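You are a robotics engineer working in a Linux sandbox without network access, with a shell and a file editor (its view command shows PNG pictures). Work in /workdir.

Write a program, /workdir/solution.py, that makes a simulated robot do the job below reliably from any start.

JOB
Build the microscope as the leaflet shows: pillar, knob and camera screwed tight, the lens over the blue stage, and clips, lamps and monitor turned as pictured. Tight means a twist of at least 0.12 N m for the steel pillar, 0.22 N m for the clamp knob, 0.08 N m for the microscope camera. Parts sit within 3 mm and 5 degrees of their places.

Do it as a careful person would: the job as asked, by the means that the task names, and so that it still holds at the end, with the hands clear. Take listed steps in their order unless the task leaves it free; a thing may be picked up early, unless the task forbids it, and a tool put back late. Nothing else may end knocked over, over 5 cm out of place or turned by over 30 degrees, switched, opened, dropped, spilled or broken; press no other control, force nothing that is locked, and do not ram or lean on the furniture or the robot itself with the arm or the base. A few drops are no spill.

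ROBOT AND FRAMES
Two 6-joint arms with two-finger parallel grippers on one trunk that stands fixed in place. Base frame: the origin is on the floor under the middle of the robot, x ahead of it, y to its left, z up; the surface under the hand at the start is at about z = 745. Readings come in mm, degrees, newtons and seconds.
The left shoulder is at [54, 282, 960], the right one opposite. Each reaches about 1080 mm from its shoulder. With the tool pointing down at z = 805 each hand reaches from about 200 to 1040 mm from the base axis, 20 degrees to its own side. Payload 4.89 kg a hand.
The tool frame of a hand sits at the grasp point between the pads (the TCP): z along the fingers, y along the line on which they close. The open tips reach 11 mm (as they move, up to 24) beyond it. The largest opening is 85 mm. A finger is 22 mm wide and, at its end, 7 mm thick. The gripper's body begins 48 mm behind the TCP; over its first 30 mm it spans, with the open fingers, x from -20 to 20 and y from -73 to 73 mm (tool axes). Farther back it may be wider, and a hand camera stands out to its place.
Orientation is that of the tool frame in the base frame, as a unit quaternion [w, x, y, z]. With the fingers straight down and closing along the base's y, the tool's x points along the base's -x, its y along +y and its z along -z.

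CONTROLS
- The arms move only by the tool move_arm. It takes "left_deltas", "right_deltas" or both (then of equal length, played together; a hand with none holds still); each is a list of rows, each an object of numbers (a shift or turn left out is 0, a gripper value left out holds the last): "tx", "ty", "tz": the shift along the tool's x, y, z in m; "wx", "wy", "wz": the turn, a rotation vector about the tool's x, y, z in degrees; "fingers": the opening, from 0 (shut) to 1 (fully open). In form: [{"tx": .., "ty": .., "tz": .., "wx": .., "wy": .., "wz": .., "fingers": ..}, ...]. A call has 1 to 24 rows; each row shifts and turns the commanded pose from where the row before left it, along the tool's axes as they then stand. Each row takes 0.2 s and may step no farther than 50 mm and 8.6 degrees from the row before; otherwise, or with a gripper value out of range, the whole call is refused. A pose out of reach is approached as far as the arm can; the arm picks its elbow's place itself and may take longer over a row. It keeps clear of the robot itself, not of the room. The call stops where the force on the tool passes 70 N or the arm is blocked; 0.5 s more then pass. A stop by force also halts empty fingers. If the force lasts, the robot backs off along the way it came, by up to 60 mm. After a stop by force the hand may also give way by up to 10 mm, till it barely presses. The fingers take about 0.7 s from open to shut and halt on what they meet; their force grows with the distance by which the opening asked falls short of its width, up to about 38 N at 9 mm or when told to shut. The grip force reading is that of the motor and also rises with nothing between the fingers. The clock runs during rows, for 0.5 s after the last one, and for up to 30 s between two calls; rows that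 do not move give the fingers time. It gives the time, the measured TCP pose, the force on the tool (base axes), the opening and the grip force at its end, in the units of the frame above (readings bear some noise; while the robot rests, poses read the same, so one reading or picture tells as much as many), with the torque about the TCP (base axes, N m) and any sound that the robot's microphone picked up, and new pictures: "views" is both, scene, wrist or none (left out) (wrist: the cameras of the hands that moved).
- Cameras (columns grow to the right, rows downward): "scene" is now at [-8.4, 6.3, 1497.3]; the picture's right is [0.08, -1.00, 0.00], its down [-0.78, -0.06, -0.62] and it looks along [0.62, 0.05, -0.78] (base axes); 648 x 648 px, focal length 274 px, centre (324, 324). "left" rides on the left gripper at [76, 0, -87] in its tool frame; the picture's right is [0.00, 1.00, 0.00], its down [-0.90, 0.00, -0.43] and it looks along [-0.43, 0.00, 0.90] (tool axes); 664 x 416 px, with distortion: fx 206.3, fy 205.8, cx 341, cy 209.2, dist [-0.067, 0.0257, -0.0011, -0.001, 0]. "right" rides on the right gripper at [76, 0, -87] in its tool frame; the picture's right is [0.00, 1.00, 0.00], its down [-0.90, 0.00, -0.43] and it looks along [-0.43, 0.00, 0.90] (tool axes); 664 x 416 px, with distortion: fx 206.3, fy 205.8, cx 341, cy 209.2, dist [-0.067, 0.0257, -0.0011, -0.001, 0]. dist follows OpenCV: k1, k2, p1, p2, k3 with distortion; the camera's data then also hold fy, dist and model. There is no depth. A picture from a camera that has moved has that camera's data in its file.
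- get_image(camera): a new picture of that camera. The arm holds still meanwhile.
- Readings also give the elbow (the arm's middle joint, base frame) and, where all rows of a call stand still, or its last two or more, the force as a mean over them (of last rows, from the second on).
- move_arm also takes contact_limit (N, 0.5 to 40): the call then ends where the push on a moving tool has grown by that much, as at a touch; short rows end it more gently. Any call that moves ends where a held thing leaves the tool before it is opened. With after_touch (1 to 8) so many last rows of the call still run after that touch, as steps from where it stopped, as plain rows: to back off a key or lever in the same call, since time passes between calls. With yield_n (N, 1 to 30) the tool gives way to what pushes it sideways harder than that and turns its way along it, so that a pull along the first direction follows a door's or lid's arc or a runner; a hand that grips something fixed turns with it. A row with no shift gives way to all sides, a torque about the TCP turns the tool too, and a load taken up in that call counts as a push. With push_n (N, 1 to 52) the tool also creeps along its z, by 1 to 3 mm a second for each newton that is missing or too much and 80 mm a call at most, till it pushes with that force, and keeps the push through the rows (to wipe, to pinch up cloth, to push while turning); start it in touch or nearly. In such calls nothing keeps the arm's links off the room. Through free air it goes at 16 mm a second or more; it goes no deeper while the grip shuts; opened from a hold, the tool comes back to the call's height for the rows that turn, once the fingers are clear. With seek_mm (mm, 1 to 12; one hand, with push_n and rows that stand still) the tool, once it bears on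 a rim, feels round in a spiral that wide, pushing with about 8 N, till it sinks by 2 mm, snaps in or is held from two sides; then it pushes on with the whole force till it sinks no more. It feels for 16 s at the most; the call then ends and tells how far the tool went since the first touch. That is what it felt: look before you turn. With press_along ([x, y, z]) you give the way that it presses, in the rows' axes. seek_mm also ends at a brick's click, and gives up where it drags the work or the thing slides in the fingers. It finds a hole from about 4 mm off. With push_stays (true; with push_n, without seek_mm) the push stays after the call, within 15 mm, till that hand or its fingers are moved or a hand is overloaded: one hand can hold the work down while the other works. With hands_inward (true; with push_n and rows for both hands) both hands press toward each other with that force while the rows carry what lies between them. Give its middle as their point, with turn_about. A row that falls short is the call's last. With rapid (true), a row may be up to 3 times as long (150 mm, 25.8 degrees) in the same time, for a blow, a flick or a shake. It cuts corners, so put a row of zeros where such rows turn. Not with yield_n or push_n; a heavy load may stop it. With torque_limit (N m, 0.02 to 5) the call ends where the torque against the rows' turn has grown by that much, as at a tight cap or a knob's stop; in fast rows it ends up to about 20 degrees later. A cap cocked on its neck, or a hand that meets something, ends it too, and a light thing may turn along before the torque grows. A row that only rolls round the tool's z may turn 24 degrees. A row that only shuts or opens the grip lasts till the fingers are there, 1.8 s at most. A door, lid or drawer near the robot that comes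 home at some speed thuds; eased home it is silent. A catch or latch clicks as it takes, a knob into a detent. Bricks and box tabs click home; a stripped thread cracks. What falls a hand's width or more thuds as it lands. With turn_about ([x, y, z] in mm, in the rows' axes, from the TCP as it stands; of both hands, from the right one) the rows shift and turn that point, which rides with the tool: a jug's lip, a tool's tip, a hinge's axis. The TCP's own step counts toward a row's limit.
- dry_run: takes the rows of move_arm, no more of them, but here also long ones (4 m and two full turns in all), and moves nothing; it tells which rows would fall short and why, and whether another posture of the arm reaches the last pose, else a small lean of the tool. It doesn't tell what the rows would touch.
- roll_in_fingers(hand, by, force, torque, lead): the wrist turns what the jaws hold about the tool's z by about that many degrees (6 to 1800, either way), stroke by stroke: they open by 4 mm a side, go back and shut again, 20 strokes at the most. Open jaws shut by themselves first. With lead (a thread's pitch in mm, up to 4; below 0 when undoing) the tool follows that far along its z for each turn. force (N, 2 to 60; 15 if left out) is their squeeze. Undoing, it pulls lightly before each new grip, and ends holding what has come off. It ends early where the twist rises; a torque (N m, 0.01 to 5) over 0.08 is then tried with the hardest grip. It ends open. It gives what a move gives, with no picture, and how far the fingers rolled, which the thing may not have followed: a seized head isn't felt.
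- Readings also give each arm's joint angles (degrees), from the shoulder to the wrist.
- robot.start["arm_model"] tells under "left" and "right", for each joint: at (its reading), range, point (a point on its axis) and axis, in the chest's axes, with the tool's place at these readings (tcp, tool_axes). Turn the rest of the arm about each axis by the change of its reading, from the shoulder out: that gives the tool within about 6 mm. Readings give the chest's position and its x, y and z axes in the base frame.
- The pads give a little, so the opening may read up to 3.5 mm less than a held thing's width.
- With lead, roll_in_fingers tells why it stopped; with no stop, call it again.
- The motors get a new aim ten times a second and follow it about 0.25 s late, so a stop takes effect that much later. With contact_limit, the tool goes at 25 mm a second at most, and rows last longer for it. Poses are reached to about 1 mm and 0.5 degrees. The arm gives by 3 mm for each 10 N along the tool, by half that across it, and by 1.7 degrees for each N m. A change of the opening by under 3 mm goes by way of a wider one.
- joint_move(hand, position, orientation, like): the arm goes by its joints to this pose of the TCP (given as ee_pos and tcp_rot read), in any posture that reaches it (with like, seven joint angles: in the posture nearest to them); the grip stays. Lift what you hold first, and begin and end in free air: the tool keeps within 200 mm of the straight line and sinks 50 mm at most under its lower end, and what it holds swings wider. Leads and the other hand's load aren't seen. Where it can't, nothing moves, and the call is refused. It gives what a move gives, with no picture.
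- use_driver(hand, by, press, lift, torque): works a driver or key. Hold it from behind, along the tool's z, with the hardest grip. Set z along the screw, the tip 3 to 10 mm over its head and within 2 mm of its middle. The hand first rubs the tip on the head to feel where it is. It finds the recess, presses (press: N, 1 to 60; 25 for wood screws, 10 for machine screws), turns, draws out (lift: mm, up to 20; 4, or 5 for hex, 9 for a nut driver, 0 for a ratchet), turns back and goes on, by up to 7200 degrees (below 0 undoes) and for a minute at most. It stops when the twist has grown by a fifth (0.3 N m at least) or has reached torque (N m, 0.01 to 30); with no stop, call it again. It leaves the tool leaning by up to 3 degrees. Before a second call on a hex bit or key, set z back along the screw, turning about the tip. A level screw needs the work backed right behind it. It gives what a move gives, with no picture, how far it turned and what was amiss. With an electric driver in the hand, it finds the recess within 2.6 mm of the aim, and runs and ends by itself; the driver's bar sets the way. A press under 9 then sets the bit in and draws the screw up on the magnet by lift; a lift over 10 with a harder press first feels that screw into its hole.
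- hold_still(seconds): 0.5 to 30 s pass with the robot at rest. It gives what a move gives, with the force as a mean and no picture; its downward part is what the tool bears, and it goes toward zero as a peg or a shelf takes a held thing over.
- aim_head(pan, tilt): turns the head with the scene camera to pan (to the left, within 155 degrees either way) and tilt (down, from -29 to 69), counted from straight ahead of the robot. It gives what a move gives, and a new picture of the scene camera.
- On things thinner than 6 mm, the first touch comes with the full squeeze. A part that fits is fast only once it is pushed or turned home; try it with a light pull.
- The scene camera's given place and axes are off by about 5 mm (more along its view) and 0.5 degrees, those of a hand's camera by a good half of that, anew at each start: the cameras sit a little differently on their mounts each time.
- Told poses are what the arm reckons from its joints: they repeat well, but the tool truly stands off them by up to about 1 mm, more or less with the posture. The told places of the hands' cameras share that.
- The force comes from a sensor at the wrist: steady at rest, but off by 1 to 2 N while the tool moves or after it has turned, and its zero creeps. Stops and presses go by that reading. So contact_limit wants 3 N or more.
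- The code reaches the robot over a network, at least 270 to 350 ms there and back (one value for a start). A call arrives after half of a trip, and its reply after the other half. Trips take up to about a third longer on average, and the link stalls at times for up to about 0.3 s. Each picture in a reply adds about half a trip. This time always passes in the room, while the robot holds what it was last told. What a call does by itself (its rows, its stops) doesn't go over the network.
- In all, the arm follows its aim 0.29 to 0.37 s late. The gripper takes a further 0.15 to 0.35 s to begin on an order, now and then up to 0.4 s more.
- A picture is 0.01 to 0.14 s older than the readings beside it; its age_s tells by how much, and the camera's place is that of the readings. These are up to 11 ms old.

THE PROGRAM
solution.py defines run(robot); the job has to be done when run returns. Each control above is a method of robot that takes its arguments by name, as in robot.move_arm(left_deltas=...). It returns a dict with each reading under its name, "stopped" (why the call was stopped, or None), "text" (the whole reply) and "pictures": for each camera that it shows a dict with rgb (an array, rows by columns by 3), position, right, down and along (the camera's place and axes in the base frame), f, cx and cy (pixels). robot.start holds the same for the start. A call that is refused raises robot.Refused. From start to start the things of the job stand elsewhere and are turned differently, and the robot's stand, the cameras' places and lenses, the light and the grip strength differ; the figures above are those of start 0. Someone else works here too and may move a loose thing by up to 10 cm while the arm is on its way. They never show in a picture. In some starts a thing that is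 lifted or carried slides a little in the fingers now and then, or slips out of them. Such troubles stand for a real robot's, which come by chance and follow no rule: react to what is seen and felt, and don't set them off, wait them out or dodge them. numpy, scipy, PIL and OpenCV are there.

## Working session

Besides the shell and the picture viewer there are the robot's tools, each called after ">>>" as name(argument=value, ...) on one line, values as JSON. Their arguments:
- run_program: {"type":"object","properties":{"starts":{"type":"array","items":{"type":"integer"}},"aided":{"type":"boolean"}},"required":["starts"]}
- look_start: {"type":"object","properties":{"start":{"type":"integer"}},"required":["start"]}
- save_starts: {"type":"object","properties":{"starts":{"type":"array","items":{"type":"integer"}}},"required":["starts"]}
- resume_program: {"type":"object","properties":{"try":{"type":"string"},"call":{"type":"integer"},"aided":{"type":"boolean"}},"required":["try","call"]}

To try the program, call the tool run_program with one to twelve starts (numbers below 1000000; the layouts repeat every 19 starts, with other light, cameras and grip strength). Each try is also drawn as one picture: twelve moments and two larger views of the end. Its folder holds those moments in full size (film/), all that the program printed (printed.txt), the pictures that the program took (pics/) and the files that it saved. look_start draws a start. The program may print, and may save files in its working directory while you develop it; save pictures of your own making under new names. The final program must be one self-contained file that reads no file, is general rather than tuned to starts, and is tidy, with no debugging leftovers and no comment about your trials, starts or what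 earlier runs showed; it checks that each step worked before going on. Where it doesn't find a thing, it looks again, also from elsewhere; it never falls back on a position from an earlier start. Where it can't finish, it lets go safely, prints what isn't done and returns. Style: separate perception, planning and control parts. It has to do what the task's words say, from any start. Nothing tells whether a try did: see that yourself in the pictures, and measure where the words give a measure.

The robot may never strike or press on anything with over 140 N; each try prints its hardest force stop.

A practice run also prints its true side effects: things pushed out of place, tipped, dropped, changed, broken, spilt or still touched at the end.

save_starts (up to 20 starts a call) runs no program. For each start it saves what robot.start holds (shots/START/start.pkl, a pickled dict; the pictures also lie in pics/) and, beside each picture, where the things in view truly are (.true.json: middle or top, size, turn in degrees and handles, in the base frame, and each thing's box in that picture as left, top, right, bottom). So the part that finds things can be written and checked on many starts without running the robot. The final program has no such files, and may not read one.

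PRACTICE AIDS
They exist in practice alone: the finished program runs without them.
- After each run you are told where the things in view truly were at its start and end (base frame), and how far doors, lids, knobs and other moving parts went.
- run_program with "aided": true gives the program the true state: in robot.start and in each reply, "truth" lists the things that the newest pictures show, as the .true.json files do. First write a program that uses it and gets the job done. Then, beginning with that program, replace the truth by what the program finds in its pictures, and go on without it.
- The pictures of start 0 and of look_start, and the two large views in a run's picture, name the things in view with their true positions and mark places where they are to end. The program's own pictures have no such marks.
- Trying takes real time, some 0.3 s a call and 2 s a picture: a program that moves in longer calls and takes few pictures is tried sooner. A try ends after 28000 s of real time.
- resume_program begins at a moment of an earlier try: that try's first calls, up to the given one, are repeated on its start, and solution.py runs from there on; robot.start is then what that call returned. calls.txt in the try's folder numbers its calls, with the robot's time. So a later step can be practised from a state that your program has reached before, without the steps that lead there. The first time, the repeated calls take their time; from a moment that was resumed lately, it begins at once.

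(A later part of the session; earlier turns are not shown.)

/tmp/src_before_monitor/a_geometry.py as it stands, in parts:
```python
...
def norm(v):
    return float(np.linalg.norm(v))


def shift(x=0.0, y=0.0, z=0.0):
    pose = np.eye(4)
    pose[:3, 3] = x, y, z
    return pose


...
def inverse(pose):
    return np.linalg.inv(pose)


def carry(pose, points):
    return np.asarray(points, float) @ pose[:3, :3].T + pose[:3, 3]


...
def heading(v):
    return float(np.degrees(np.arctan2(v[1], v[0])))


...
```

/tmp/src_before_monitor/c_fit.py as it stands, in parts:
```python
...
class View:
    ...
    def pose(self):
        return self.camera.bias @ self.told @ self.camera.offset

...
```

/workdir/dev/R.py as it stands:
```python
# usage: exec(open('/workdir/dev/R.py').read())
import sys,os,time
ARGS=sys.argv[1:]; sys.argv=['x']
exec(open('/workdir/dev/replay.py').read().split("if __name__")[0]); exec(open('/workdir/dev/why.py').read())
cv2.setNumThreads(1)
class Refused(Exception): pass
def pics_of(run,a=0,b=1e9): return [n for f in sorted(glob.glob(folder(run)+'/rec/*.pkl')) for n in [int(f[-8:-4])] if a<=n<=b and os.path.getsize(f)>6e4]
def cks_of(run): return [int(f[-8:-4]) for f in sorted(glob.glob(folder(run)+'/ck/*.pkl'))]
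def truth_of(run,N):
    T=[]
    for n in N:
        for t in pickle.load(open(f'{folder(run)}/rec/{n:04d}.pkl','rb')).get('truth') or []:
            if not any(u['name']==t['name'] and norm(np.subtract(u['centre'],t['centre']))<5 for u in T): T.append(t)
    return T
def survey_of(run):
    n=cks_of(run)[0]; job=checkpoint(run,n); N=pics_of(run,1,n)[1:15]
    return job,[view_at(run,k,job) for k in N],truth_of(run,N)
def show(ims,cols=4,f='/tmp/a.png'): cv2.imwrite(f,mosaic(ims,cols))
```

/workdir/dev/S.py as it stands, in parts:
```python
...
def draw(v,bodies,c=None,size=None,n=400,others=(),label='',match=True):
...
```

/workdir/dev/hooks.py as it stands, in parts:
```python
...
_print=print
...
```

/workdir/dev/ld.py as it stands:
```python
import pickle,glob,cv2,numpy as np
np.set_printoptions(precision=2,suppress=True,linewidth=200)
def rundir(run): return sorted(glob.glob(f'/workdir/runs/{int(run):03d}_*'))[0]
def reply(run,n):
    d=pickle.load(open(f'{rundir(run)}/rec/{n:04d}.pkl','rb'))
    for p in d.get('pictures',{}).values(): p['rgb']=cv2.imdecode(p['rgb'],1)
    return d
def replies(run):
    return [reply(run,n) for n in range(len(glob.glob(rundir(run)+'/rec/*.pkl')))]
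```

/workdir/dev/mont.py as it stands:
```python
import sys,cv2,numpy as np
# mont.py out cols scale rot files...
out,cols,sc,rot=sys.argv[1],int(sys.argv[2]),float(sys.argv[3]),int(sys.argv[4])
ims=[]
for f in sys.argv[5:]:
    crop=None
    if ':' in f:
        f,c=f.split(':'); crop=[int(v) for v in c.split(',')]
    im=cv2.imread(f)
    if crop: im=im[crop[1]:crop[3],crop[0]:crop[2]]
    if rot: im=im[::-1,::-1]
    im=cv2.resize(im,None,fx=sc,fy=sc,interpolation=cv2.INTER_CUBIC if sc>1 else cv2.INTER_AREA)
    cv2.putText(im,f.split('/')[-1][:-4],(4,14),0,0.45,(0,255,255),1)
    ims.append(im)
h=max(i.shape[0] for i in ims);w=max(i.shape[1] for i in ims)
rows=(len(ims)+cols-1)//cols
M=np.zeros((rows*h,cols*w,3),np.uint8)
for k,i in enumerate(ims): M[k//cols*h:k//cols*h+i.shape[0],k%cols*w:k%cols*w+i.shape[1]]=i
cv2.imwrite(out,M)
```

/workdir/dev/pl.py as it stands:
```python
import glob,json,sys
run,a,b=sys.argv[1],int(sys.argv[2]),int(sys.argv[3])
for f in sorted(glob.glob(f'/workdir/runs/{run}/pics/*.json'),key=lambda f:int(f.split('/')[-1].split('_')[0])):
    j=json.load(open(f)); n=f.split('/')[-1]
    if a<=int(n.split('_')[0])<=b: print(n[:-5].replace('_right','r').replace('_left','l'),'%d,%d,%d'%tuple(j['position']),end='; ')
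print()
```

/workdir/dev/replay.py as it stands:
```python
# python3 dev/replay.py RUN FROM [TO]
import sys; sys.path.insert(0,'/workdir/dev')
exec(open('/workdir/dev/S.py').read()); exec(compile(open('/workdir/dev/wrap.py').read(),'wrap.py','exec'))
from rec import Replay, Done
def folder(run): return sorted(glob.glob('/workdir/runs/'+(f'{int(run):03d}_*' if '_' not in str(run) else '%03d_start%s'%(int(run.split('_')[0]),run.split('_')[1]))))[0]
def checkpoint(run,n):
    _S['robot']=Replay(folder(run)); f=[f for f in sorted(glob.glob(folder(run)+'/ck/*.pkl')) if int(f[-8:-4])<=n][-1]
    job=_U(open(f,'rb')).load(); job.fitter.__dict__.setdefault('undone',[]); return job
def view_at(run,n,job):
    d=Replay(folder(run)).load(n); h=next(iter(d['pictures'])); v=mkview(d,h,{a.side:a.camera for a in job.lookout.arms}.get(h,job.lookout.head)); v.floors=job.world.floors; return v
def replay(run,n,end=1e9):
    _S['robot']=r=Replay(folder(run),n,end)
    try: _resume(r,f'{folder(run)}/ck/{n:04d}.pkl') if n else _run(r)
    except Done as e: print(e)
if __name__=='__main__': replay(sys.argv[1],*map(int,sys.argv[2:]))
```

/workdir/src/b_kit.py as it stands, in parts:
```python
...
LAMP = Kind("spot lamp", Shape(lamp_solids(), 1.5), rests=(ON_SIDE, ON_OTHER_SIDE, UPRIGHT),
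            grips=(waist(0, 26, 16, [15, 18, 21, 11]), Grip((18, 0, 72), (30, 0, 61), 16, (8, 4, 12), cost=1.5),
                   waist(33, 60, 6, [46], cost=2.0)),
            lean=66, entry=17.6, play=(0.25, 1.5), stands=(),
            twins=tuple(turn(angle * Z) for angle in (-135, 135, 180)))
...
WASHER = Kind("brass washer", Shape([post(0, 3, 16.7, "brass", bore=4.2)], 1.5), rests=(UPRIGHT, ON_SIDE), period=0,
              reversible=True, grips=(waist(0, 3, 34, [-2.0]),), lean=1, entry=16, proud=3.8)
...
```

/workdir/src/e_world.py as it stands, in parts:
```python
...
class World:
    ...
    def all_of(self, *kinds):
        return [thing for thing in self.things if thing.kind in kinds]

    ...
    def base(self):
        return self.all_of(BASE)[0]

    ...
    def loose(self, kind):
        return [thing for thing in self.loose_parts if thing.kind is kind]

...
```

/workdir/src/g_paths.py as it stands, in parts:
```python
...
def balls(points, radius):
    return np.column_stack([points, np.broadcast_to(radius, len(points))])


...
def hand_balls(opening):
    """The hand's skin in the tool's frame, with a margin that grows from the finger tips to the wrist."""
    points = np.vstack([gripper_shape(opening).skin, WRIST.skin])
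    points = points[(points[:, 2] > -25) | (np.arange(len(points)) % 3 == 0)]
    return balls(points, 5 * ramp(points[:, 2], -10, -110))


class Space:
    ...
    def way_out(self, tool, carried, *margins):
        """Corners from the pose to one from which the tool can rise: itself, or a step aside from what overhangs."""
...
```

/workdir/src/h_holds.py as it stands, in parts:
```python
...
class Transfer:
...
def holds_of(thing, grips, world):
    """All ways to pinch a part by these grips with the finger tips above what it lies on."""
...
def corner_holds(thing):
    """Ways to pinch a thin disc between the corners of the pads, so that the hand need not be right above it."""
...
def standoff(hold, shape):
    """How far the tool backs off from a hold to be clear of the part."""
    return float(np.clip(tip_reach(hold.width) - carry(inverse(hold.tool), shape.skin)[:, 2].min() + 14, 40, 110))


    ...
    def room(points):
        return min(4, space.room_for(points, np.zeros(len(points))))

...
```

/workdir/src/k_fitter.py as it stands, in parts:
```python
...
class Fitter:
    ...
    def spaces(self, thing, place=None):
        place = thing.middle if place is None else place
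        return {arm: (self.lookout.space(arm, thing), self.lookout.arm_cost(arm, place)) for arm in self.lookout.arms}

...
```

```bash
cd /workdir && n=$(grep -n "DROP small monitor" runs/036_start207/trace.txt | cut -d: -f1); tail -n +$n runs/036_start207/trace.txt | grep -v "track\|in hand\|plan None\|pinch\|touch" | cut -c1-150 | awk '{k=$2$3$4} k!=p||$2!="plan"{print} {p=k}' | head -150
```

```text
 782 !! DROP small monitor [678.2 -19.7 902.1]
 787 !! Mishap: the small monitor slipped out of the fingers.
 793   MOVED small monitor [  11. -243.   10.] yaw 149.0 tilt 0 10
 797 stock  small monitor sc0.24 tilt99 err[-12.6  12.6  -9.3] truetilt10 dyaw-118.7; missing []
 804 examine  small monitor sc0.11 tilt90 err[-13.6  11.5  -6.3] truetilt10 dyaw136.8
 804 stock  small monitor sc0.40 tilt10 err[-40.6  84.9 -15.9] truetilt10 dyaw-59.8; missing []
 810 examine  small monitor sc0.33 tilt24 err[-51.9  92.4  10.6] truetilt10 dyaw119.9
 810 ==  small monitor cpu220
 816 examine  small monitor sc0.30 tilt28 err[-51.8  93.5  12.6] truetilt10 dyaw120.9
 818 plan left lean15 w16 costs 3.2 0.0 0.0 open 28 28 0.3s
 823 confirm  small monitor sc0.20 tilt28 err[-52.   93.5  12.7] truetilt10 dyaw120.9 [-0.3 -0. 0.1 0. -0. -0.1]
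 831 stock  small monitor sc0.31 tilt83 err[-6.1 -8.2  1.2] truetilt10 dyaw107.8; missing []
 838 examine  small monitor sc0.30 tilt93 err[-2.5 -1.7  2.5] truetilt10 dyaw-107.9
 838 !! Mishap: the small monitor was not where it had been seen.
 839 ==  small monitor cpu247
 846 examine  small monitor sc0.19 tilt94 err[-3.  -3.9  5.1] truetilt10 dyaw-113.9
 854 stock  small monitor sc0.37 tilt0 err[ 1.  20.3 -1.2] truetilt10 dyaw-178.8; missing []
 861 examine  small monitor sc0.21 tilt5 err[-0.  14.  -5.3] truetilt10 dyaw0.6
 861 stock  small monitor sc0.32 tilt9 err[-28.1  86.    2.8] truetilt10 dyaw120.1; missing []
 868 examine  small monitor sc0.33 tilt8 err[-27.8  92.9   3. ] truetilt10 dyaw-60.5
 868 !! Mishap: the small monitor was not where it had been seen.
 869 ==  small monitor cpu298
 875 examine  small monitor sc0.30 tilt0 err[-28.5  90.3  -1.3] truetilt10 dyaw-60.7
 875 plan none 0.2s
 875 plan none 0.0s
 875 plan none 0.2s
 875 !! Mishap: there is no way to take the small monitor.
 876 ==  small monitor cpu300
 882 examine  small monitor sc0.29 tilt21 err[-30.2  86.3 -19.7] truetilt10 dyaw119.3
 886 plan right lean0 w16 costs 1.0 0.8 0.0 open 23 28 1.1s
 891 confirm  small monitor sc0.27 tilt21 err[-32.3  85.7 -19.7] truetilt10 dyaw118.8 [-2.3 -0.6 -0. 0. -0. -0.5]
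 897 !! Mishap: the fingers did not close on the small monitor as they should.
 898 ==  small monitor cpu304
 907 examine  small monitor sc0.31 tilt21 err[-34.8  87.1 -15.9] truetilt10 dyaw120.5
 909 plan left lean15 w16 costs 1.2 1.0 0.0 open 23 28 0.5s
 914 confirm  small monitor sc0.22 tilt21 err[-34.9  87.1 -16. ] truetilt10 dyaw120.5 [-0.1 0.1 -0.1 -0. -0. -0. ]
 920 !! Mishap: the fingers did not close on the small monitor as they should.
 921 ==  small monitor cpu307
 921 MAKE ROOM
 921 SWING ASIDE
 925 plan right lean30 w16 costs 0.6 0.0 0.1 open 28 28 4.7s
 933 seated  spot lamp sc0.36 tilt3 err[-0.2  0.9 -0.9] truetilt3 dyaw-0.8 off seat [ 0.4 0.4 -0.3 0.3 -2.6 -0.8]
 933 swivel 70.0
 935 plan right lean30 w16 costs 0.6 0.0 0.0 open 28 28 3.9s
 942 !! Mishap: the fingers met something on their way round the spot lamp.
 943 ==  small monitor cpu320
 949   MOVED spot lamp [-1.  2.  0.] yaw -3.0 tilt 3 3
 952 examine  small monitor sc0.30 tilt21 err[-34.3  87.6 -11.8] truetilt10 dyaw122.5
 954 plan left lean30 w16 costs 1.5 1.2 0.0 open 23 28 0.6s
 959 confirm  small monitor sc0.11 tilt21 err[-34.3  87.7 -11.8] truetilt10 dyaw122.6 [0. 0.1 0. 0. 0. 0.1]
 967 stock  small monitor sc0.47 tilt93 err[-3.  -1.7  4.1] truetilt10 dyaw-110.4; missing []
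 967 !! Mishap: the small monitor was not where it had been seen.
 968 ==  small monitor cpu349
 975 examine  small monitor sc0.25 tilt93 err[-4.8 -1.9  5.5] truetilt10 dyaw-114.4
 982 stock  small monitor sc0.32 tilt70 err[  7.5 -25.9 -21. ] truetilt10 dyaw-131.4; missing []
 989 examine  small monitor sc0.22 tilt65 err[  7.6 -23.  -13.5] truetilt10 dyaw-129.9
 989 stock  small monitor sc0.34 tilt15 err[-39.4  83.2 -12. ] truetilt10 dyaw-56.4; missing []
 995 examine  small monitor sc0.28 tilt20 err[-34.   81.1 -20.1] truetilt10 dyaw126.2
 995 stock  small monitor sc0.24 tilt90 err[-57.7  87.3  -5.3] truetilt10 dyaw-152.1; missing []
1001 examine  small monitor sc0.32 tilt90 err[-65.7  89.2  -5. ] truetilt10 dyaw-58.2
1001 !! Mishap: the small monitor was not where it had been seen.
1002 ==  small monitor cpu411
1008 examine  small monitor sc0.44 tilt78 err[-58.8  86.8 -13. ] truetilt10 dyaw-65.4
1008 plan none 5.3s
1016 plan left lean45 w16 costs 1.1 0.0 0.0 open 28 28 0.9s
1024 plan right lean30 w16 costs 1.5 0.0 0.0 open 28 28 0.8s
1026 plan right lean60 w16 costs 0.8 0.0 0.0 open 28 28 0.2s
1036 plan left lean45 w16 costs 1.1 0.0 0.0 open 28 28 0.8s
1044 plan right lean30 w16 costs 1.5 0.0 0.0 open 28 28 0.6s
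1044 plan none 13.8s
1044 plan none 4.9s
1044 plan none 4.5s
1044 !! Mishap: there is no way to take the small monitor.
1045 ==  small monitor cpu442
1053 examine  small monitor sc0.36 tilt63 err[-60.9  82.7 -21.1] truetilt10 dyaw-68.8
1055 plan left lean15 w16 costs 1.2 0.0 0.0 open 28 28 0.5s
1060 confirm  small monitor sc0.22 tilt63 err[-61.   82.9 -21.2] truetilt10 dyaw-68.5 [-0.1 0.5 -0.1 -0. 0. 0.3]
1068 stock  small monitor sc0.31 tilt94 err[ 4.5  1.4 -2.5] truetilt10 dyaw-95.5; missing []
1075 examine  small monitor sc0.24 tilt90 err[ 4.2 -1.8 -4.9] truetilt10 dyaw96.1
1075 stock  small monitor sc0.31 tilt90 err[-30.7  37.5 -51.1] truetilt10 dyaw121.8; missing []
1082 examine  small monitor sc0.13 tilt90 err[-31.3  36.3 -50.8] truetilt10 dyaw121.8
1082 stock  small monitor sc0.29 tilt29 err[-48.6  77.5 -26.5] truetilt10 dyaw122.9; missing []
1089 examine  small monitor sc0.47 tilt34 err[-47.9  76.1 -30.8] truetilt10 dyaw125.6
1089 !! Mishap: the small monitor was not where it had been seen.
1090 ==  small monitor cpu496
1096 examine  small monitor sc0.36 tilt43 err[-33.1  61.2 -65.3] truetilt10 dyaw126.2
1096 plan none 0.0s
1096 !! Mishap: there is no way to take the small monitor.
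1097 ==  small monitor cpu498
1103 examine  small monitor sc0.10 tilt90 err[-32.4  49.6 -51. ] truetilt10 dyaw127.4
1110 stock  small monitor sc0.46 tilt65 err[-44.   92.5 -15.9] truetilt10 dyaw-46.9; missing []
1110 !! Mishap: the small monitor was not where it had been seen.
1111 ==  small monitor cpu521
1119 examine  small monitor sc0.45 tilt57 err[-66.6  89.1 -40.9] truetilt10 dyaw-53.8
1121 plan left lean15 w16 costs 1.0 0.0 0.0 open 28 28 0.3s
1126 confirm  small monitor sc0.29 tilt57 err[-66.2  89.1 -41. ] truetilt10 dyaw-53.6 [ 0.3 0.1 -0.1 -0. -0. 0.1]
1134 stock  small monitor sc0.25 tilt81 err[-27.  -17.7   2.3] truetilt10 dyaw50.4; missing []
1141 examine  small monitor sc0.10 tilt90 err[-28.2 -18.7  -5. ] truetilt10 dyaw-128.1
1141 stock  small monitor sc0.33 tilt7 err[ 4.9 30.3 -3.6] truetilt10 dyaw179.7; missing []
1148 examine  small monitor sc0.25 tilt8 err[ 2.  29.9 -2.9] truetilt10 dyaw-179.9
1148 stock missing ['small monitor']
1160 stock  small monitor sc0.34 tilt11 err[-43.6  89.2   2.5] truetilt10 dyaw-57.8; missing []
1167 examine  small monitor sc0.43 tilt5 err[-37.2  90.    1.4] truetilt10 dyaw-57.6
1167 !! Mishap: the small monitor was not where it had been seen.
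1168 ==  small monitor cpu606
1174 examine  small monitor sc0.37 tilt23 err[-33.2  84.5 -26.3] truetilt10 dyaw122.2
1176 plan left lean15 w16 costs 1.3 0.4 0.0 open 28 28 0.2s
1180 confirm  small monitor sc0.20 tilt23 err[-33.5  84.7 -26.5] truetilt10 dyaw122.2 [-0.2 0.1 -0.1 -0. -0. 0. ]
1188 stock  small monitor sc0.41 tilt94 err[ -9.  -10.    5.6] truetilt10 dyaw-118.0; missing []
1195 examine  small monitor sc0.19 tilt102 err[-6.2 -7.3 13.5] truetilt10 dyaw-148.3
1195 stock  small monitor sc0.28 tilt90 err[-53.3  88.9  -5. ] truetilt10 dyaw-119.2; missing []
1201 examine  small monitor sc0.30 tilt90 err[-51.6  88.3  -5. ] truetilt10 dyaw-136.6
1201 !! Mishap: the small monitor was not where it had been seen.
1202 ==  small monitor cpu644
1209 examine  small monitor sc0.41 tilt97 err[-43.6  89.7  -3.9] truetilt10 dyaw107.4
1209 plan none 0.1s
1217 plan left lean45 w16 costs 1.1 0.0 0.0 open 28 28 0.7s
1219 plan left lean90 w68 costs 1.5 0.0 0.0 open 80 80 2.0s
1223 confirm  small monitor sc0.26 tilt97 err[-43.5  89.7  -3.9] truetilt10 dyaw107.5 [ 0.1 0.1 -0.1 0. 0. 0.1]
1230 stock  small monitor sc0.46 tilt74 err[-85.8  29.2 -55.1] truetilt10 dyaw-141.8; missing []
1230 !! Mishap: the small monitor was not where it had been seen.
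1231 ==  small monitor cpu675
1238 examine  small monitor sc0.22 tilt77 err[-87.8  28.9 -53.5] truetilt10 dyaw-145.8
1245 stock  small monitor sc0.38 tilt97 err[ 0.1 -4.   5.1] truetilt10 dyaw-121.1; missing []
1252 examine  small monitor sc0.19 tilt92 err[-3.2 -4.2  6.5] truetilt10 dyaw-103.8
1252 stock  small monitor sc0.34 tilt82 err[-87.9  45.3 -51.4] truetilt10 dyaw-144.6; missing []
1260 examine  small monitor sc0.26 tilt86 err[-88.6  44.8 -49.8] truetilt10 dyaw-146.1
1260 stock missing ['small monitor']
1273 stock  small monitor sc0.33 tilt80 err[-35.3 -49.5 -57.5] truetilt10 dyaw-60.4; missing []
1280 examine  small monitor sc0.30 tilt90 err[-33.6 -48.  -51. ] truetilt10 dyaw-57.8
1280 !! Mishap: the small monitor was not where it had been seen.
1281 ==  small monitor cpu775
1288 examine  small monitor sc0.28 tilt84 err[-32.5 -48.3 -54.4] truetilt10 dyaw-61.7
1288 plan none 0.0s
1288 plan none 0.1s
1288 plan none 0.0s
1288 !! Mishap: there is no way to take the small monitor.
1289 ==  small monitor cpu778
1296 examine  small monitor sc0.33 tilt90 err[-33.5 -47.4 -51. ] truetilt10 dyaw-58.1
1296 plan none 0.0s
1296 plan none 0.2s
1296 plan none 0.0s
1296 !! Mishap: there is no way to take the small monitor.
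1297 ==  small monitor cpu780
1304 examine  small monitor sc0.27 tilt90 err[-33.5 -51.4 -50.9] truetilt10 dyaw-58.3
1304 plan none 0.0s
1304 plan none 0.2s
1304 plan none 0.0s
1304 !! Mishap: there is no way to take the small monitor.
1305 ==  small monitor cpu782
```

```bash
cd /workdir && awk '$1>=1500' runs/036_start207/trace.txt | grep "monitor\|swivel\|RESTORE" | grep -v "track\|==" | cut -c1-150 | tail -22; python3 dev/pl.py 036_start207 790 812; python3 dev/pl.py 036_start207 1590 1680; P=runs/036_start207/pics; ls $P | grep png | sort -n | tail -2; python3 dev/mont.py /tmp/a.png 2 0.9 0 $(ls $P | grep png | sort -n | awk -F_ -v p=$P '$1>=790 && $1<=805{print p"/"$0}')
```

```text
1501 swivel 85.0
1534 swivel -82.3
1575 seated  small monitor sc0.51 tilt0 err[ 0.3  1.1 -1. ] truetilt0 dyaw-179.9 off seat [ 0.1 0.5 0.5 -0. -0.1 -0.7]
1595 swivel -3.3
1637 seated  small monitor sc0.59 tilt0 err[ 0.3  1.1 -0.6] truetilt0 dyaw179.8 off seat [ 0. 0.4 0.6 0.3 -0.2 -1.1]
1678 seated  small monitor sc0.58 tilt0 err[ 0.2  0.9 -1.1] truetilt0 dyaw179.9 off seat [-0. 0.4 0.4 0.2 -0.2 -0.9]
792r 596,-119,1082; 809r 550,-7,1111; 
1600l 485,-4,1042; 1604l 628,33,1042; 1607l 600,-32,982; 1611l 502,4,1097; 1620r 541,-188,861; 1631r 502,-44,1096; 1635r 617,-110,1096; 1638r 672,-82,1039; 1642r 633,59,1089; 1649l 631,87,1154; 1653l 736,-16,1154; 1656l 596,-75,1031; 1660l 504,-49,1096; 1663l 639,-22,982; 1666l 639,-22,982; 1669l 526,62,1041; 1673l 564,-80,1042; 1680l 446,44,941; 
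1753_left.png
1757_left.png
```

View /tmp/a.png

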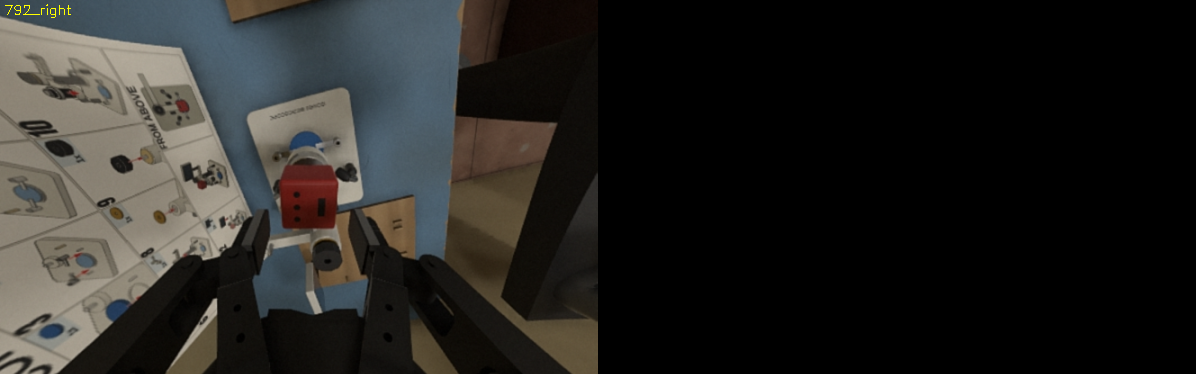

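```bash
cd /workdir && export OMP_NUM_THREADS=1 && sed -n 18,34p dev/S.py | cut -c1-200; awk '$1>=1330 && $1<=1500' runs/036_start207/trace.txt | grep "monitor\|plan [lr]\|set down\|lowered" | grep -v "track\|==" | cut -c1-130 | tail -16; cat > /tmp/t4.py <<'EOF'
exec(open('/workdir/dev/R.py').read())
run='36_207'; job=checkpoint(run,810)
N=pics_of(run,788,812)+pics_of(run,1570,1576)
t=[t for t in truth_of(run,N[:3]) if 'monitor' in t['name']][0]; _print(N,t)
show([draw(view_at(run,n,job),[],c=np.array(t['centre']) if n<900 else np.array([697,49,935.]),size=110,n=300,label=str(n)) for n in N],4)
EOF
python3 /tmp/t4.py
```

```text
def draw(v,bodies,c=None,size=None,n=400,others=(),label='',match=True):
    c=bodies[0].middle if c is None else np.array(c,float); size=size or bodies[0].shape.reach*2.4
    a=unit(c-v.eye); d=norm(c-v.eye); r=np.cross(a,Z)
    if norm(r)<0.3: r=-v.pose[:3,0]-a*(-v.pose[:3,0]@a)
    r=unit(r); dn=np.cross(a,r); u=(np.arange(n)-(n-1)/2)*size/n
    im=gam(sample(v.rgb,v.project(c+u[None,:,None]*r+u[:,None,None]*dn),cv2.INTER_CUBIC)[:,:,::-1]).copy()
    for b in bodies:
        o=Outline(b,v,[x for x in others if x is not b])
        if not o.count: continue
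        o.match(2); q=o.points-v.eye; z=q@a
        for x,y,m,ql in zip(q@r/z*d*n/size+(n-1)/2,q@dn/z*d*n/size+(n-1)/2,o.miss,o.quality):
            if abs(x)<5000 and abs(y)<5000: cv2.circle(im,(int(x*16),int(y*16)),14,(0,255,0) if (abs(m)<0.7 and ql>0.3) or not match else (0,0,255),-1,cv2.LINE_AA,4)
    cv2.putText(im,label,(3,13),0,0.45,(0,255,255),1)
    return im
1373 plan right lean30 w16 costs 0.5 0.1 0.0 open 28 28 4.0s
1382 plan right lean30 w16 costs 0.5 0.0 0.0 open 28 28 4.2s
1393   MOVED small monitor [ 3. -2.  0.] yaw 19.0 tilt 10 8
1397 examine  small monitor sc0.23 tilt90 err[-37.2 -50.  -50.9] truetilt8 dyaw-76.1
1397 !! Mishap: there is no way to take the small monitor.
1404 examine  small monitor sc0.37 tilt91 err[-33.7 -50.6 -41. ] truetilt8 dyaw-75.5
1404 !! Mishap: there is no way to take the small monitor.
1411 examine  small monitor sc0.24 tilt81 err[-34.  -48.7 -57.5] truetilt8 dyaw-74.8
1418 stock  small monitor sc0.47 tilt0 err[-3.7  6.5 -0. ] truetilt8 dyaw0.9; missing []
1418 !! Mishap: the small monitor was not where it had been seen.
1426 examine  small monitor sc0.58 tilt8 err[ 0.3  0.3 -1.8] truetilt8 dyaw179.8
1428 plan right lean0 w16 costs 0.3 0.0 0.0 open 28 28 0.2s
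1433 confirm  small monitor sc0.71 tilt8 err[ 0.4  0.4 -1.8] truetilt8 dyaw179.8 [0. 0.1 0. 0. 0. 0. ]
1449 lowered -1.1 force [-0.2  1.7  1.5]
1461 seated  small monitor sc0.55 tilt0 err[ 0.2  0.1 -1.5] truetilt0 dyaw-179.8 off seat [ 0. 0.3 0. -0.1 -0.2 -0.6]
1473 plan right lean30 w16 costs 0.9 0.0 0.0 open 28 28 2.5s
[793, 797, 800, 804, 807, 810, 1571, 1575] {'name': 'small monitor', 'centre': [683.0, -18.0, 824.0], 'size': [108.0, 17.0, 118.0], 'yaw': 59.0, 'tilt': 10, 'foot_top_z': [760.0, 887.0]}
```

View /tmp/a.png

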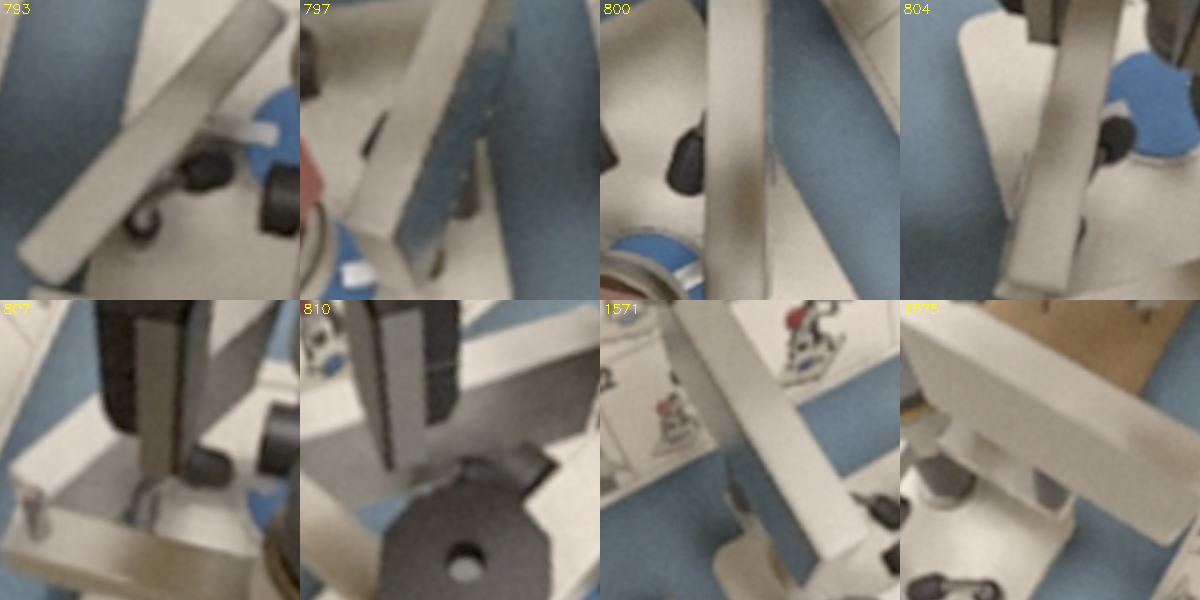

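```bash
cd /workdir && f(){ n=$(grep -n "$2" runs/036_start$1/trace.txt | head -1| cut -d: -f1); tail -n +$n runs/036_start$1/trace.txt | grep -v "track\|in hand\|plan none\|pinch\|==" | cut -c1-135 | awk '{k=$2} k!=p||$2!="plan"{print} {p=k}' | head -$3; }; f 203 "DROP brass" 90
```

```text
 560 !! DROP brass washer [518.9 -26.5 894.5]
 565 !! Mishap: the brass washer slipped out of the fingers.
 570   MOVED brass washer [  51. -266.    1.] yaw 92.0 tilt 0 180
 574 stock  brass washer sc0.67 tilt0 err[-0.1 -1.   0.4] truetilt180; missing []
 580 examine  brass washer sc0.74 tilt0 err[-0.4 -0.2  0.2] truetilt180
 585 plan right lean0 w34 costs 0.8 0.0 0.0 open 46 46 0.4s
 591 !! Mishap: there is no way to take the brass washer.
 599 examine  brass washer sc0.75 tilt0 err[-0.6 -0.5  0.3] truetilt180
 604 plan right lean0 w34 costs 0.8 0.0 0.0 open 46 46 0.4s
 612 !! Mishap: there is no way to take the brass washer.
 620 examine  brass washer sc0.80 tilt0 err[-0.4 -0.2  0.3] truetilt180
 625 plan right lean0 w34 costs 0.8 0.0 0.0 open 46 46 0.4s
 631 !! Mishap: there is no way to take the brass washer.
 632 MAKE ROOM
 632 SWING ASIDE
 634 plan left lean0 w40 costs 0.1 0.0 0.0 open 52 52 0.2s
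 641 seated  focus arm sc0.54 tilt0 err[-0.9  0.3  0.5] truetilt2 dyaw-0.0 off seat [ 0.1 -0.3 -1.6 -0. 0. 0.2]
 641 swivel 110.0
 643 plan left lean0 w40 costs 0.1 0.0 0.0 open 52 52 0.1s
 660   MOVED focus arm [-95. -28.   0.] yaw 110.0 tilt 2 2
 664 examine  brass washer sc0.70 tilt0 err[-0.4 -0.   0.6] truetilt180
 669 plan right lean0 w34 costs 0.8 0.0 0.0 open 46 46 0.4s
 675 !! Mishap: there is no way to take the brass washer.
 676 MAKE ROOM
 676 SWING ASIDE
 680 plan right lean30 w16 costs 0.6 0.2 0.0 open 28 28 3.4s
 687 seated  spot lamp sc0.57 tilt3 err[-0.9  0.1 -0.4] truetilt3 dyaw0.7 off seat [ 0.2 -0.7 -0.5 -2.2 2. -1.5]
 687 swivel -130.0
 689 plan right lean30 w16 costs 0.6 0.1 0.0 open 28 28 2.0s
 707   MOVED spot lamp [  1. -26.   0.] yaw -132.0 tilt 2 1
 711 examine  brass washer sc0.75 tilt0 err[-0.4 -0.4  1.6] truetilt180
 711 !! Mishap: there is no way to take the brass washer.
 712 MAKE ROOM
 712 SWING ASIDE
 712 MAKE ROOM
 719 seated  spot lamp sc0.64 tilt1 err[-0.5 -0.5 -0.6] truetilt1 dyaw0.6 off seat [ 0.1 -0.5 -0.8 0.  1. -133.5]
 726 seated  stage clip sc0.58 tilt0 err[-1.3 -0.2  0.3] truetilt0 dyaw-0.0 off seat [ 0.2 -0.1 -0. 0.3 0.3 0.4]
 728 plan right lean15 w14 costs 0.2 0.0 0.0 open 26 26 2.9s
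 732 confirm  stage clip sc0.60 tilt0 err[-1.2 -0.4  0.2] truetilt0 dyaw0.0 [ 0. -0.2 -0.1 0. 0. 0. ]
 738 set down
 745   touch 3.6 short [0.  0.3 1.3]
 756 examine  brass washer sc0.74 tilt0 err[-0.2 -0.2  1. ] truetilt180
 756 !! Mishap: there is no way to take the brass washer.
 757 MAKE ROOM
 757 SWING ASIDE
 757 MAKE ROOM
 764 seated  spot lamp sc0.64 tilt2 err[-0.8 -0.4 -0.7] truetilt2 dyaw0.5 off seat [ 0.2 -0.5 -0.4 -1.2 2.1 -133.6]
 775 seated  stage clip sc0.54 tilt0 err[-0.8 -0.2  0.1] truetilt0 dyaw0.4 off seat [ 0.1 0.2 0. -0.3 0.1 0.6]
 777 plan left lean15 w14 costs 0.9 0.1 0.0 open 26 26 20.1s
 783 confirm  stage clip sc0.60 tilt0 err[-0.9 -0.1  0.2] truetilt0 dyaw0.3 [-0.1 0.1 0.1 -0. -0. -0.1]
 789 set down
 796   touch 3.4 short [-0.8  1.3  0.5]
 806 examine  brass washer sc0.72 tilt0 err[-0.2 -0.2  0.6] truetilt180
 806 !! Mishap: there is no way to take the brass washer.
 807 MAKE ROOM
 807 SWING ASIDE
 807 MAKE ROOM
 817 seated  spot lamp sc0.66 tilt2 err[-1.2 -0.6 -0.7] truetilt2 dyaw0.6 off seat [ 0.3 -0.5 -0.7 -1.3 2.7 -133.1]
 824 stock  brass washer sc0.46 tilt0 err[-0.4 -0.6  0.8] truetilt180; missing []
 831 examine  brass washer sc0.74 tilt0 err[-0.2 -0.5  1.3] truetilt180
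 831 !! Mishap: there is no way to take the brass washer.
 839 examine  brass washer sc0.75 tilt0 err[-0.3 -0.3  1.1] truetilt180
 839 !! Mishap: there is no way to take the brass washer.
 847 examine  brass washer sc0.77 tilt0 err[-0.3 -0.4  1.1] truetilt180
 847 !! Mishap: there is no way to take the brass washer.
 848 MAKE ROOM
 848 SWING ASIDE
 848 MAKE ROOM
 855 seated  spot lamp sc0.66 tilt2 err[-0.7 -0.4 -0.5] truetilt2 dyaw0.3 off seat [ 0. -0.1 -0.2 -1.5 2.7 -133.8]
 862 stock  brass washer sc0.47 tilt0 err[-0.3 -0.3  0.4] truetilt180; missing []
 869 examine  brass washer sc0.73 tilt0 err[-0.3 -0.2  1.2] truetilt180
 869 !! Mishap: there is no way to take the brass washer.
 877 examine  brass washer sc0.76 tilt0 err[-0.3 -0.2  0.8] truetilt180
 877 !! Mishap: there is no way to take the brass washer.
 885 examine  brass washer sc0.77 tilt0 err[-0.3 -0.2  0.9] truetilt180
 885 !! Mishap: there is no way to take the brass washer.
 886 MAKE ROOM
 886 SWING ASIDE
 886 MAKE ROOM
 893 seated  spot lamp sc0.63 tilt2 err[-0.8 -0.5 -0.2] truetilt2 dyaw2.0 off seat [ -0. -0.1 -0. -0.5 2.5 -132.1]
 900 stock  brass washer sc0.46 tilt0 err[-0.3 -0.4  0.6] truetilt180; missing []
 907 examine  brass washer sc0.73 tilt0 err[-0.3 -0.2  1. ] truetilt180
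 907 !! Mishap: there is no way to take the brass washer.
 915 examine  brass washer sc0.77 tilt0 err[-0.2 -0.1  1. ] truetilt180
 915 !! Mishap: there is no way to take the brass washer.
 923 examine  brass washer sc0.76 tilt0 err[-0.2 -0.4  0.8] truetilt180
 923 !! Mishap: there is no way to take the brass washer.
 924 MAKE ROOM
 924 SWING ASIDE
 924 MAKE ROOM
```

```bash
cd /tmp/w && export OMP_NUM_THREADS=1 && cat > /tmp/t5.py <<'EOF'
exec(open('/workdir/dev/trap.py').read())
run='36_203'
for n in (676,712):
    job=checkpoint(run,n); W=job.world; F=job.fitter; th=W.loose(WASHER)[0]; sp=F.spaces(th); inv=inverse(W.base.pose)
    _print(n,'washer',carry(inv,th.middle))
    H=holds_of(th,th.kind.grips,W)+corner_holds(th)
    for arm in sp:
        R=[why(sp[arm][0],th,h) for h in H]; _print(arm.side,dict(Counter(R)))
        for h,r in zip(H,R):
            if r in('ok','open'):
                tool=th.pose@h.tool; S=sp[arm][0]; loaded=np.vstack([hand_balls(h.width),balls(carry(inverse(h.tool),th.shape.skin),0)])
                _print('  ',r,round(h.lean),'closing',round(heading((inv@tool)[:3,1])),'room shut %.1f +4 %.1f +7 %.1f'%tuple(S.room(tool,hand_balls(h.width+s)) for s in (0,4,7)),*([bool(S.way_out(tool@shift(z=-standoff(h,th.shape)),hand_balls(h.width+7),3)),bool(S.way_out(shift(z=3)@tool,loaded,3)),round(S.room(shift(z=3)@tool,loaded),1)] if r=='ok' else [])) if arm.side=='right' and h.lean<41 else 0
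lamp=min(W.all_of(LAMP),key=lambda l:norm(l.middle-th.middle)); sp=F.spaces(lamp); H=holds_of(lamp,LAMP.grips,W)
for arm in sp:
    R=[why(sp[arm][0],lamp,h) for h in H]; _print('lamp',arm.side,dict(Counter(R)))
    h=[h for h,r in zip(H,R) if r=='ok'][0]; tool=lamp.pose@h.tool; loaded=np.vstack([hand_balls(h.width),balls(carry(inverse(h.tool),lamp.shape.skin),0)])
    _print([round(sp[arm][0].room(shift(z=z)@tool,loaded),1) for z in (3,7,11,15,19,27,40)])
EOF
timeout 500 python3 /tmp/t5.py | cut -c1-260 | head -60
```

```text
676 washer [-39.2  52.6  20.8]
left {'links steel pillar': 42, 'roll': 23, 'links focus arm': 29, 'hand spacer sleeve': 8, 'hand spot lamp': 61, 'hand focus arm': 1, 'links small monitor': 2, 'ok': 1, 'open': 1}
right {'links steel pillar': 40, 'roll': 22, 'links focus arm': 28, 'hand spacer sleeve': 6, 'hand spot lamp': 58, 'hand focus arm': 1, 'links zoom lens': 8, 'ok': 4, 'links small monitor': 1}
712 washer [-39.7  52.   20.2]
left {'links steel pillar': 42, 'roll': 22, 'hand spot lamp': 62, 'hand spacer sleeve': 10, 'links focus arm': 30, 'links small monitor': 2}
right {'links steel pillar': 40, 'roll': 22, 'hand spot lamp': 61, 'hand spacer sleeve': 10, 'links focus arm': 26, 'links zoom lens': 8, 'links small monitor': 1}
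lamp left {'ok': 209, 'open': 84, 'ik': 23, 'links focus arm': 165, 'links steel pillar': 90, 'hand focus arm': 87, 'self': 506, 'hand brass washer': 25, 'hand stage clip': 9, 'hand spacer sleeve': 23, 'hand spot lamp': 13, 'links small monitor': 2, 'links zoo
[np.float64(2.0), np.float64(2.0), np.float64(2.0), np.float64(2.0), np.float64(2.0), np.float64(8.4), 12.0]
lamp right {'ok': 302, 'links steel pillar': 98, 'links focus arm': 127, 'hand focus arm': 137, 'self': 506, 'open': 59, 'hand brass washer': 17, 'hand stage clip': 9, 'links zoom lens': 33, 'hand spacer sleeve': 22, 'hand spot lamp': 13, 'links small monitor'
[np.float64(2.0), np.float64(2.0), np.float64(2.0), np.float64(2.0), np.float64(2.0), np.float64(8.4), 12.0]
```

```bash
cd /workdir && f(){ n=$(grep -n "$2" runs/036_start$1/trace.txt | head -1| cut -d: -f1); tail -n +$n runs/036_start$1/trace.txt | grep "$4" | cut -c1-125 | awk '{k=$2$3$4$5} k!=p{print} {p=k}' | head -$3; }; f 205 "DROP" 60 "!!\|swivel\|set down\|MOVED\|RESTORE\|lowered"; echo; f 200 "lowered" 400 "!!\|swivel\|set down\|RESTORE\|twist\|seated  micro" | tail -16
```

```text
1376 !! DROP microscope camera [628.   19.7 916.9]
1381 !! Mishap: the microscope camera slipped out of the fingers.
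1387   MOVED microscope camera [307. 114.   0.] yaw -28.0 tilt 0 180
1420 set down
1493 lowered 2.2 felt in
1522 !! The microscope camera is tight at 0.16 N m.
1525   MOVED microscope camera [ 0.  1. -3.] yaw -29.0 tilt 0 0
1536 swivel 1.0
1587 lowered 1.6 force [-0.9  0.4  1.9]
1672 swivel -3.3
1691   MOVED spot lamp [1. 1. 0.] yaw -4.0 tilt 3 3
1722 swivel 3.5
1740   MOVED stage clip [1. 0. 0.] yaw -7.0 tilt 0 0
1743 swivel 9.4
1761   MOVED stage clip [-1.  0.  0.] yaw 5.0 tilt 0 0
1771 swivel -3.9
1792   MOVED spot lamp [-1.  0.  0.] yaw -3.0 tilt 2 2
1806 swivel 5.1
1825   MOVED spot lamp [-1.  0.  0.] yaw 3.0 tilt 3 3
1845 !! END calls 1846 pictures 353 real 4981 cpu 1344 mem 305

 697 set down
 743 RESTORE
 795 swivel -98.7
 880 !! The clamp knob is tight at 0.37 N m.
 894 swivel 5.4
 998 seated  microscope camera sc0.52 tilt0 err[-0.3  0.  -0.7] truetilt0 dyaw-0.2 off seat [ 0.1 0.4 1.9 -0. 0. 0.4]
1015 twist 0.15 push 19
1017 !! The microscope camera is tight at 0.16 N m.
1024 seated  microscope camera sc0.57 tilt2 err[-0.8  1.2 -0.3] truetilt0 dyaw0.2 off seat [ 1.4 2.5 -0.4 2.1 0.1 -118.1]
1034 seated  microscope camera sc0.54 tilt2 err[-0.7  1.5 -0.2] truetilt0 dyaw0.4 off seat [ 1.7 2.1 -0.6 2.1 0. -117.9]
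1053 twist 0.16 push 19
1055 !! The microscope camera is tight at 0.18 N m.
1055 !! Mishap: the microscope camera was not on its seat.
1063 seated  microscope camera sc0.51 tilt0 err[-0.7  0.4 -0.4] truetilt0 dyaw0.1 off seat [ 1.  1. -0.6 0. -0.2 -147.2]
1071 swivel 1.5
1238 !! END calls 1239 pictures 229 real 3023 cpu 309 mem 321
```

```bash
cd /workdir && awk '$1<1376' runs/036_start205/trace.txt | grep "!!\|set down\|MOVED\|RESTORE\|lowered\|MAKE" | cut -c1-125 | awk '{k=$2$3$4$5$6$7} k!=p{if(c)print "    x"c; c=0; print} k==p{c++} {p=k}' | head -50; echo; awk '$1>=743 && $1<=925' runs/036_start200/trace.txt | grep "seated\|swivel\|MOVED\|!!" | cut -c1-170;  awk '$1>=985 && $1<=1036' runs/036_start200/trace.txt | grep "track\|seated\|MOVED" | cut -c1-170
```

```text
  77 lowered 0.7 force [-4.7 -1.5  3.4]
 113 lowered 0.7 force [-5.3 -4.2  2.2]
 144 !! Mishap: the stage clip slipped out of the fingers.
 149   MOVED stage clip [-4.  7. -3.] yaw -11.0 tilt 0 90
 280 set down
    x1
 342 !! Mishap: the stage clip slipped out of the fingers.
 348   MOVED stage clip [ -7.  72. -13.] yaw 47.0 tilt 0 90
 456 !! Mishap: there is no way to take the stage clip.
    x2
 473 MAKE ROOM
    x1
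 608 !! Mishap: the fingers met something on their way round the stage clip.
 630 set down
    x1
 694 lowered -0.3 force [ 1.1 -2.4  0.3]
 726 set down
 757 !! Mishap: the spot lamp slipped out of the fingers.
 763   MOVED spot lamp [24.  8.  0.] yaw 1.0 tilt 90 90
 788 set down
 791 !! Mishap: the spot lamp slid in the fingers.
 793 set down
    x1
 863 !! Mishap: the spot lamp slid in the fingers.
 879 lowered 0.8 force [-1.4  5.9  2.1]
 911   MOVED spot lamp [-23. -19.   0.] yaw -159.0 tilt 3 3
 932   MOVED spot lamp [ 2. -1.  0.] yaw 6.0 tilt 3 2
 961 !! Mishap: the spot lamp slid in the fingers.
 973 lowered -0.5 force [-5.2 -2.   0.5]
1003   MOVED spot lamp [-3. -3.  0.] yaw 18.0 tilt 2 3
1025   MOVED spot lamp [1. 2. 0.] yaw -7.0 tilt 3 3
1047   MOVED spot lamp [-1. -2.  0.] yaw 5.0 tilt 3 3
1099 lowered 6.5 force [ 0.4  0.2 -0.3]
1123 !! The steel pillar is tight at 0.20 N m.
1126   MOVED steel pillar [ 0.  0. -6.] yaw 1.0 tilt 0 0
1161 lowered -1.8 force [ 1.1 -1.6  0.6]
1200 lowered -1.1 force [ 2.5 -3.8  0.6]
1240 lowered 3.3 force [-2.2 -0.8  4.4]
1274 lowered 9.5 force [-0.5 -0.1  0.7]
1299 !! The clamp knob is tight at 0.37 N m.
1302   MOVED clamp knob [ 0.  0. -8.] yaw -32.0 tilt 0 0
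1345 lowered 0.7 force [ 3.8 -0.3  1.7]

 743 seated  brass washer sc0.70 tilt0 err[-1.2  0.2 -0. ] truetilt2 off seat [ 0.2 -0.2 0.8 0.  0. -142.4]
 781 seated  spot lamp sc0.72 tilt2 err[-0.3  0.2 -1.3] truetilt3 dyaw0.4 off seat [ 0.2 0.3 -0.6 1.2 -2. 0.6]
 788 seated  spot lamp sc0.63 tilt3 err[-0.3  0.3 -0.9] truetilt3 dyaw-0.3 off seat [ 0.4 0.4 -0.4 1.7 -1.9 -0.2]
 795 seated  focus arm sc0.54 tilt0 err[-0.7  0.1  0.1] truetilt2 dyaw-0.3 off seat [-0.2 -0. -1.2 -0. -0. 98.5]
 795 swivel -98.7
 814   MOVED focus arm [-91.  16.   0.] yaw -100.0 tilt 1 2
 818 seated  focus arm sc0.56 tilt0 err[-0.7 -0.4 -0.9] truetilt2 dyaw0.1 off seat [ 0. -0.2 -1.1 0. -0. -0.1]
 824 seated  brass washer sc0.68 tilt0 err[-0.4  0.8 -0.3] truetilt2 off seat [ -0.1 -0.2 0.3 0.  0. -142.4]
 863 seated  clamp knob sc0.67 tilt0 err[-0.2  0.5 -0.9] truetilt0 off seat [ 0. 0.2 8.5 -0.1 -0. 115.4]
 880 !! The clamp knob is tight at 0.37 N m.
 883   MOVED focus arm [-2.  4.  1.] yaw -5.0 tilt 2 0
 883   MOVED clamp knob [ 0.  0. -8.] yaw -42.0 tilt 0 0
 887 seated  clamp knob sc0.63 tilt0 err[-0.1  0.4 -0.6] truetilt0 off seat [-0. 0.1 0.9 -0. -0. -0. ]
 894 seated  focus arm sc0.57 tilt0 err[-0.5  0.6 -0.9] truetilt0 dyaw0.3 off seat [ 0.4 -0.2 -0.1 0. -0. -5.2]
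 894 swivel 5.4
 911   MOVED focus arm [ 3. -5.  0.] yaw 6.0 tilt 0 0
 915 seated  focus arm sc0.59 tilt0 err[-1.   0.6 -0.7] truetilt0 dyaw-0.3 off seat [ 0.5 -0.3 0.2 0. -0. 0.1]
 998 seated  microscope camera sc0.52 tilt0 err[-0.3  0.  -0.7] truetilt0 dyaw-0.2 off seat [ 0.1 0.4 1.9 -0. 0. 0.4]
1004   track microscope camera 0.78 [ 0.1 0.5 -0.2 -0. -0. 0.7]
1020   MOVED microscope camera [ 1.  2. -3.] yaw -29.0 tilt 0 0
1024 seated  microscope camera sc0.57 tilt2 err[-0.8  1.2 -0.3] truetilt0 dyaw0.2 off seat [ 1.4 2.5 -0.4 2.1 0.1 -118.1]
1034 seated  microscope camera sc0.54 tilt2 err[-0.7  1.5 -0.2] truetilt0 dyaw0.4 off seat [ 1.7 2.1 -0.6 2.1 0. -117.9]
```

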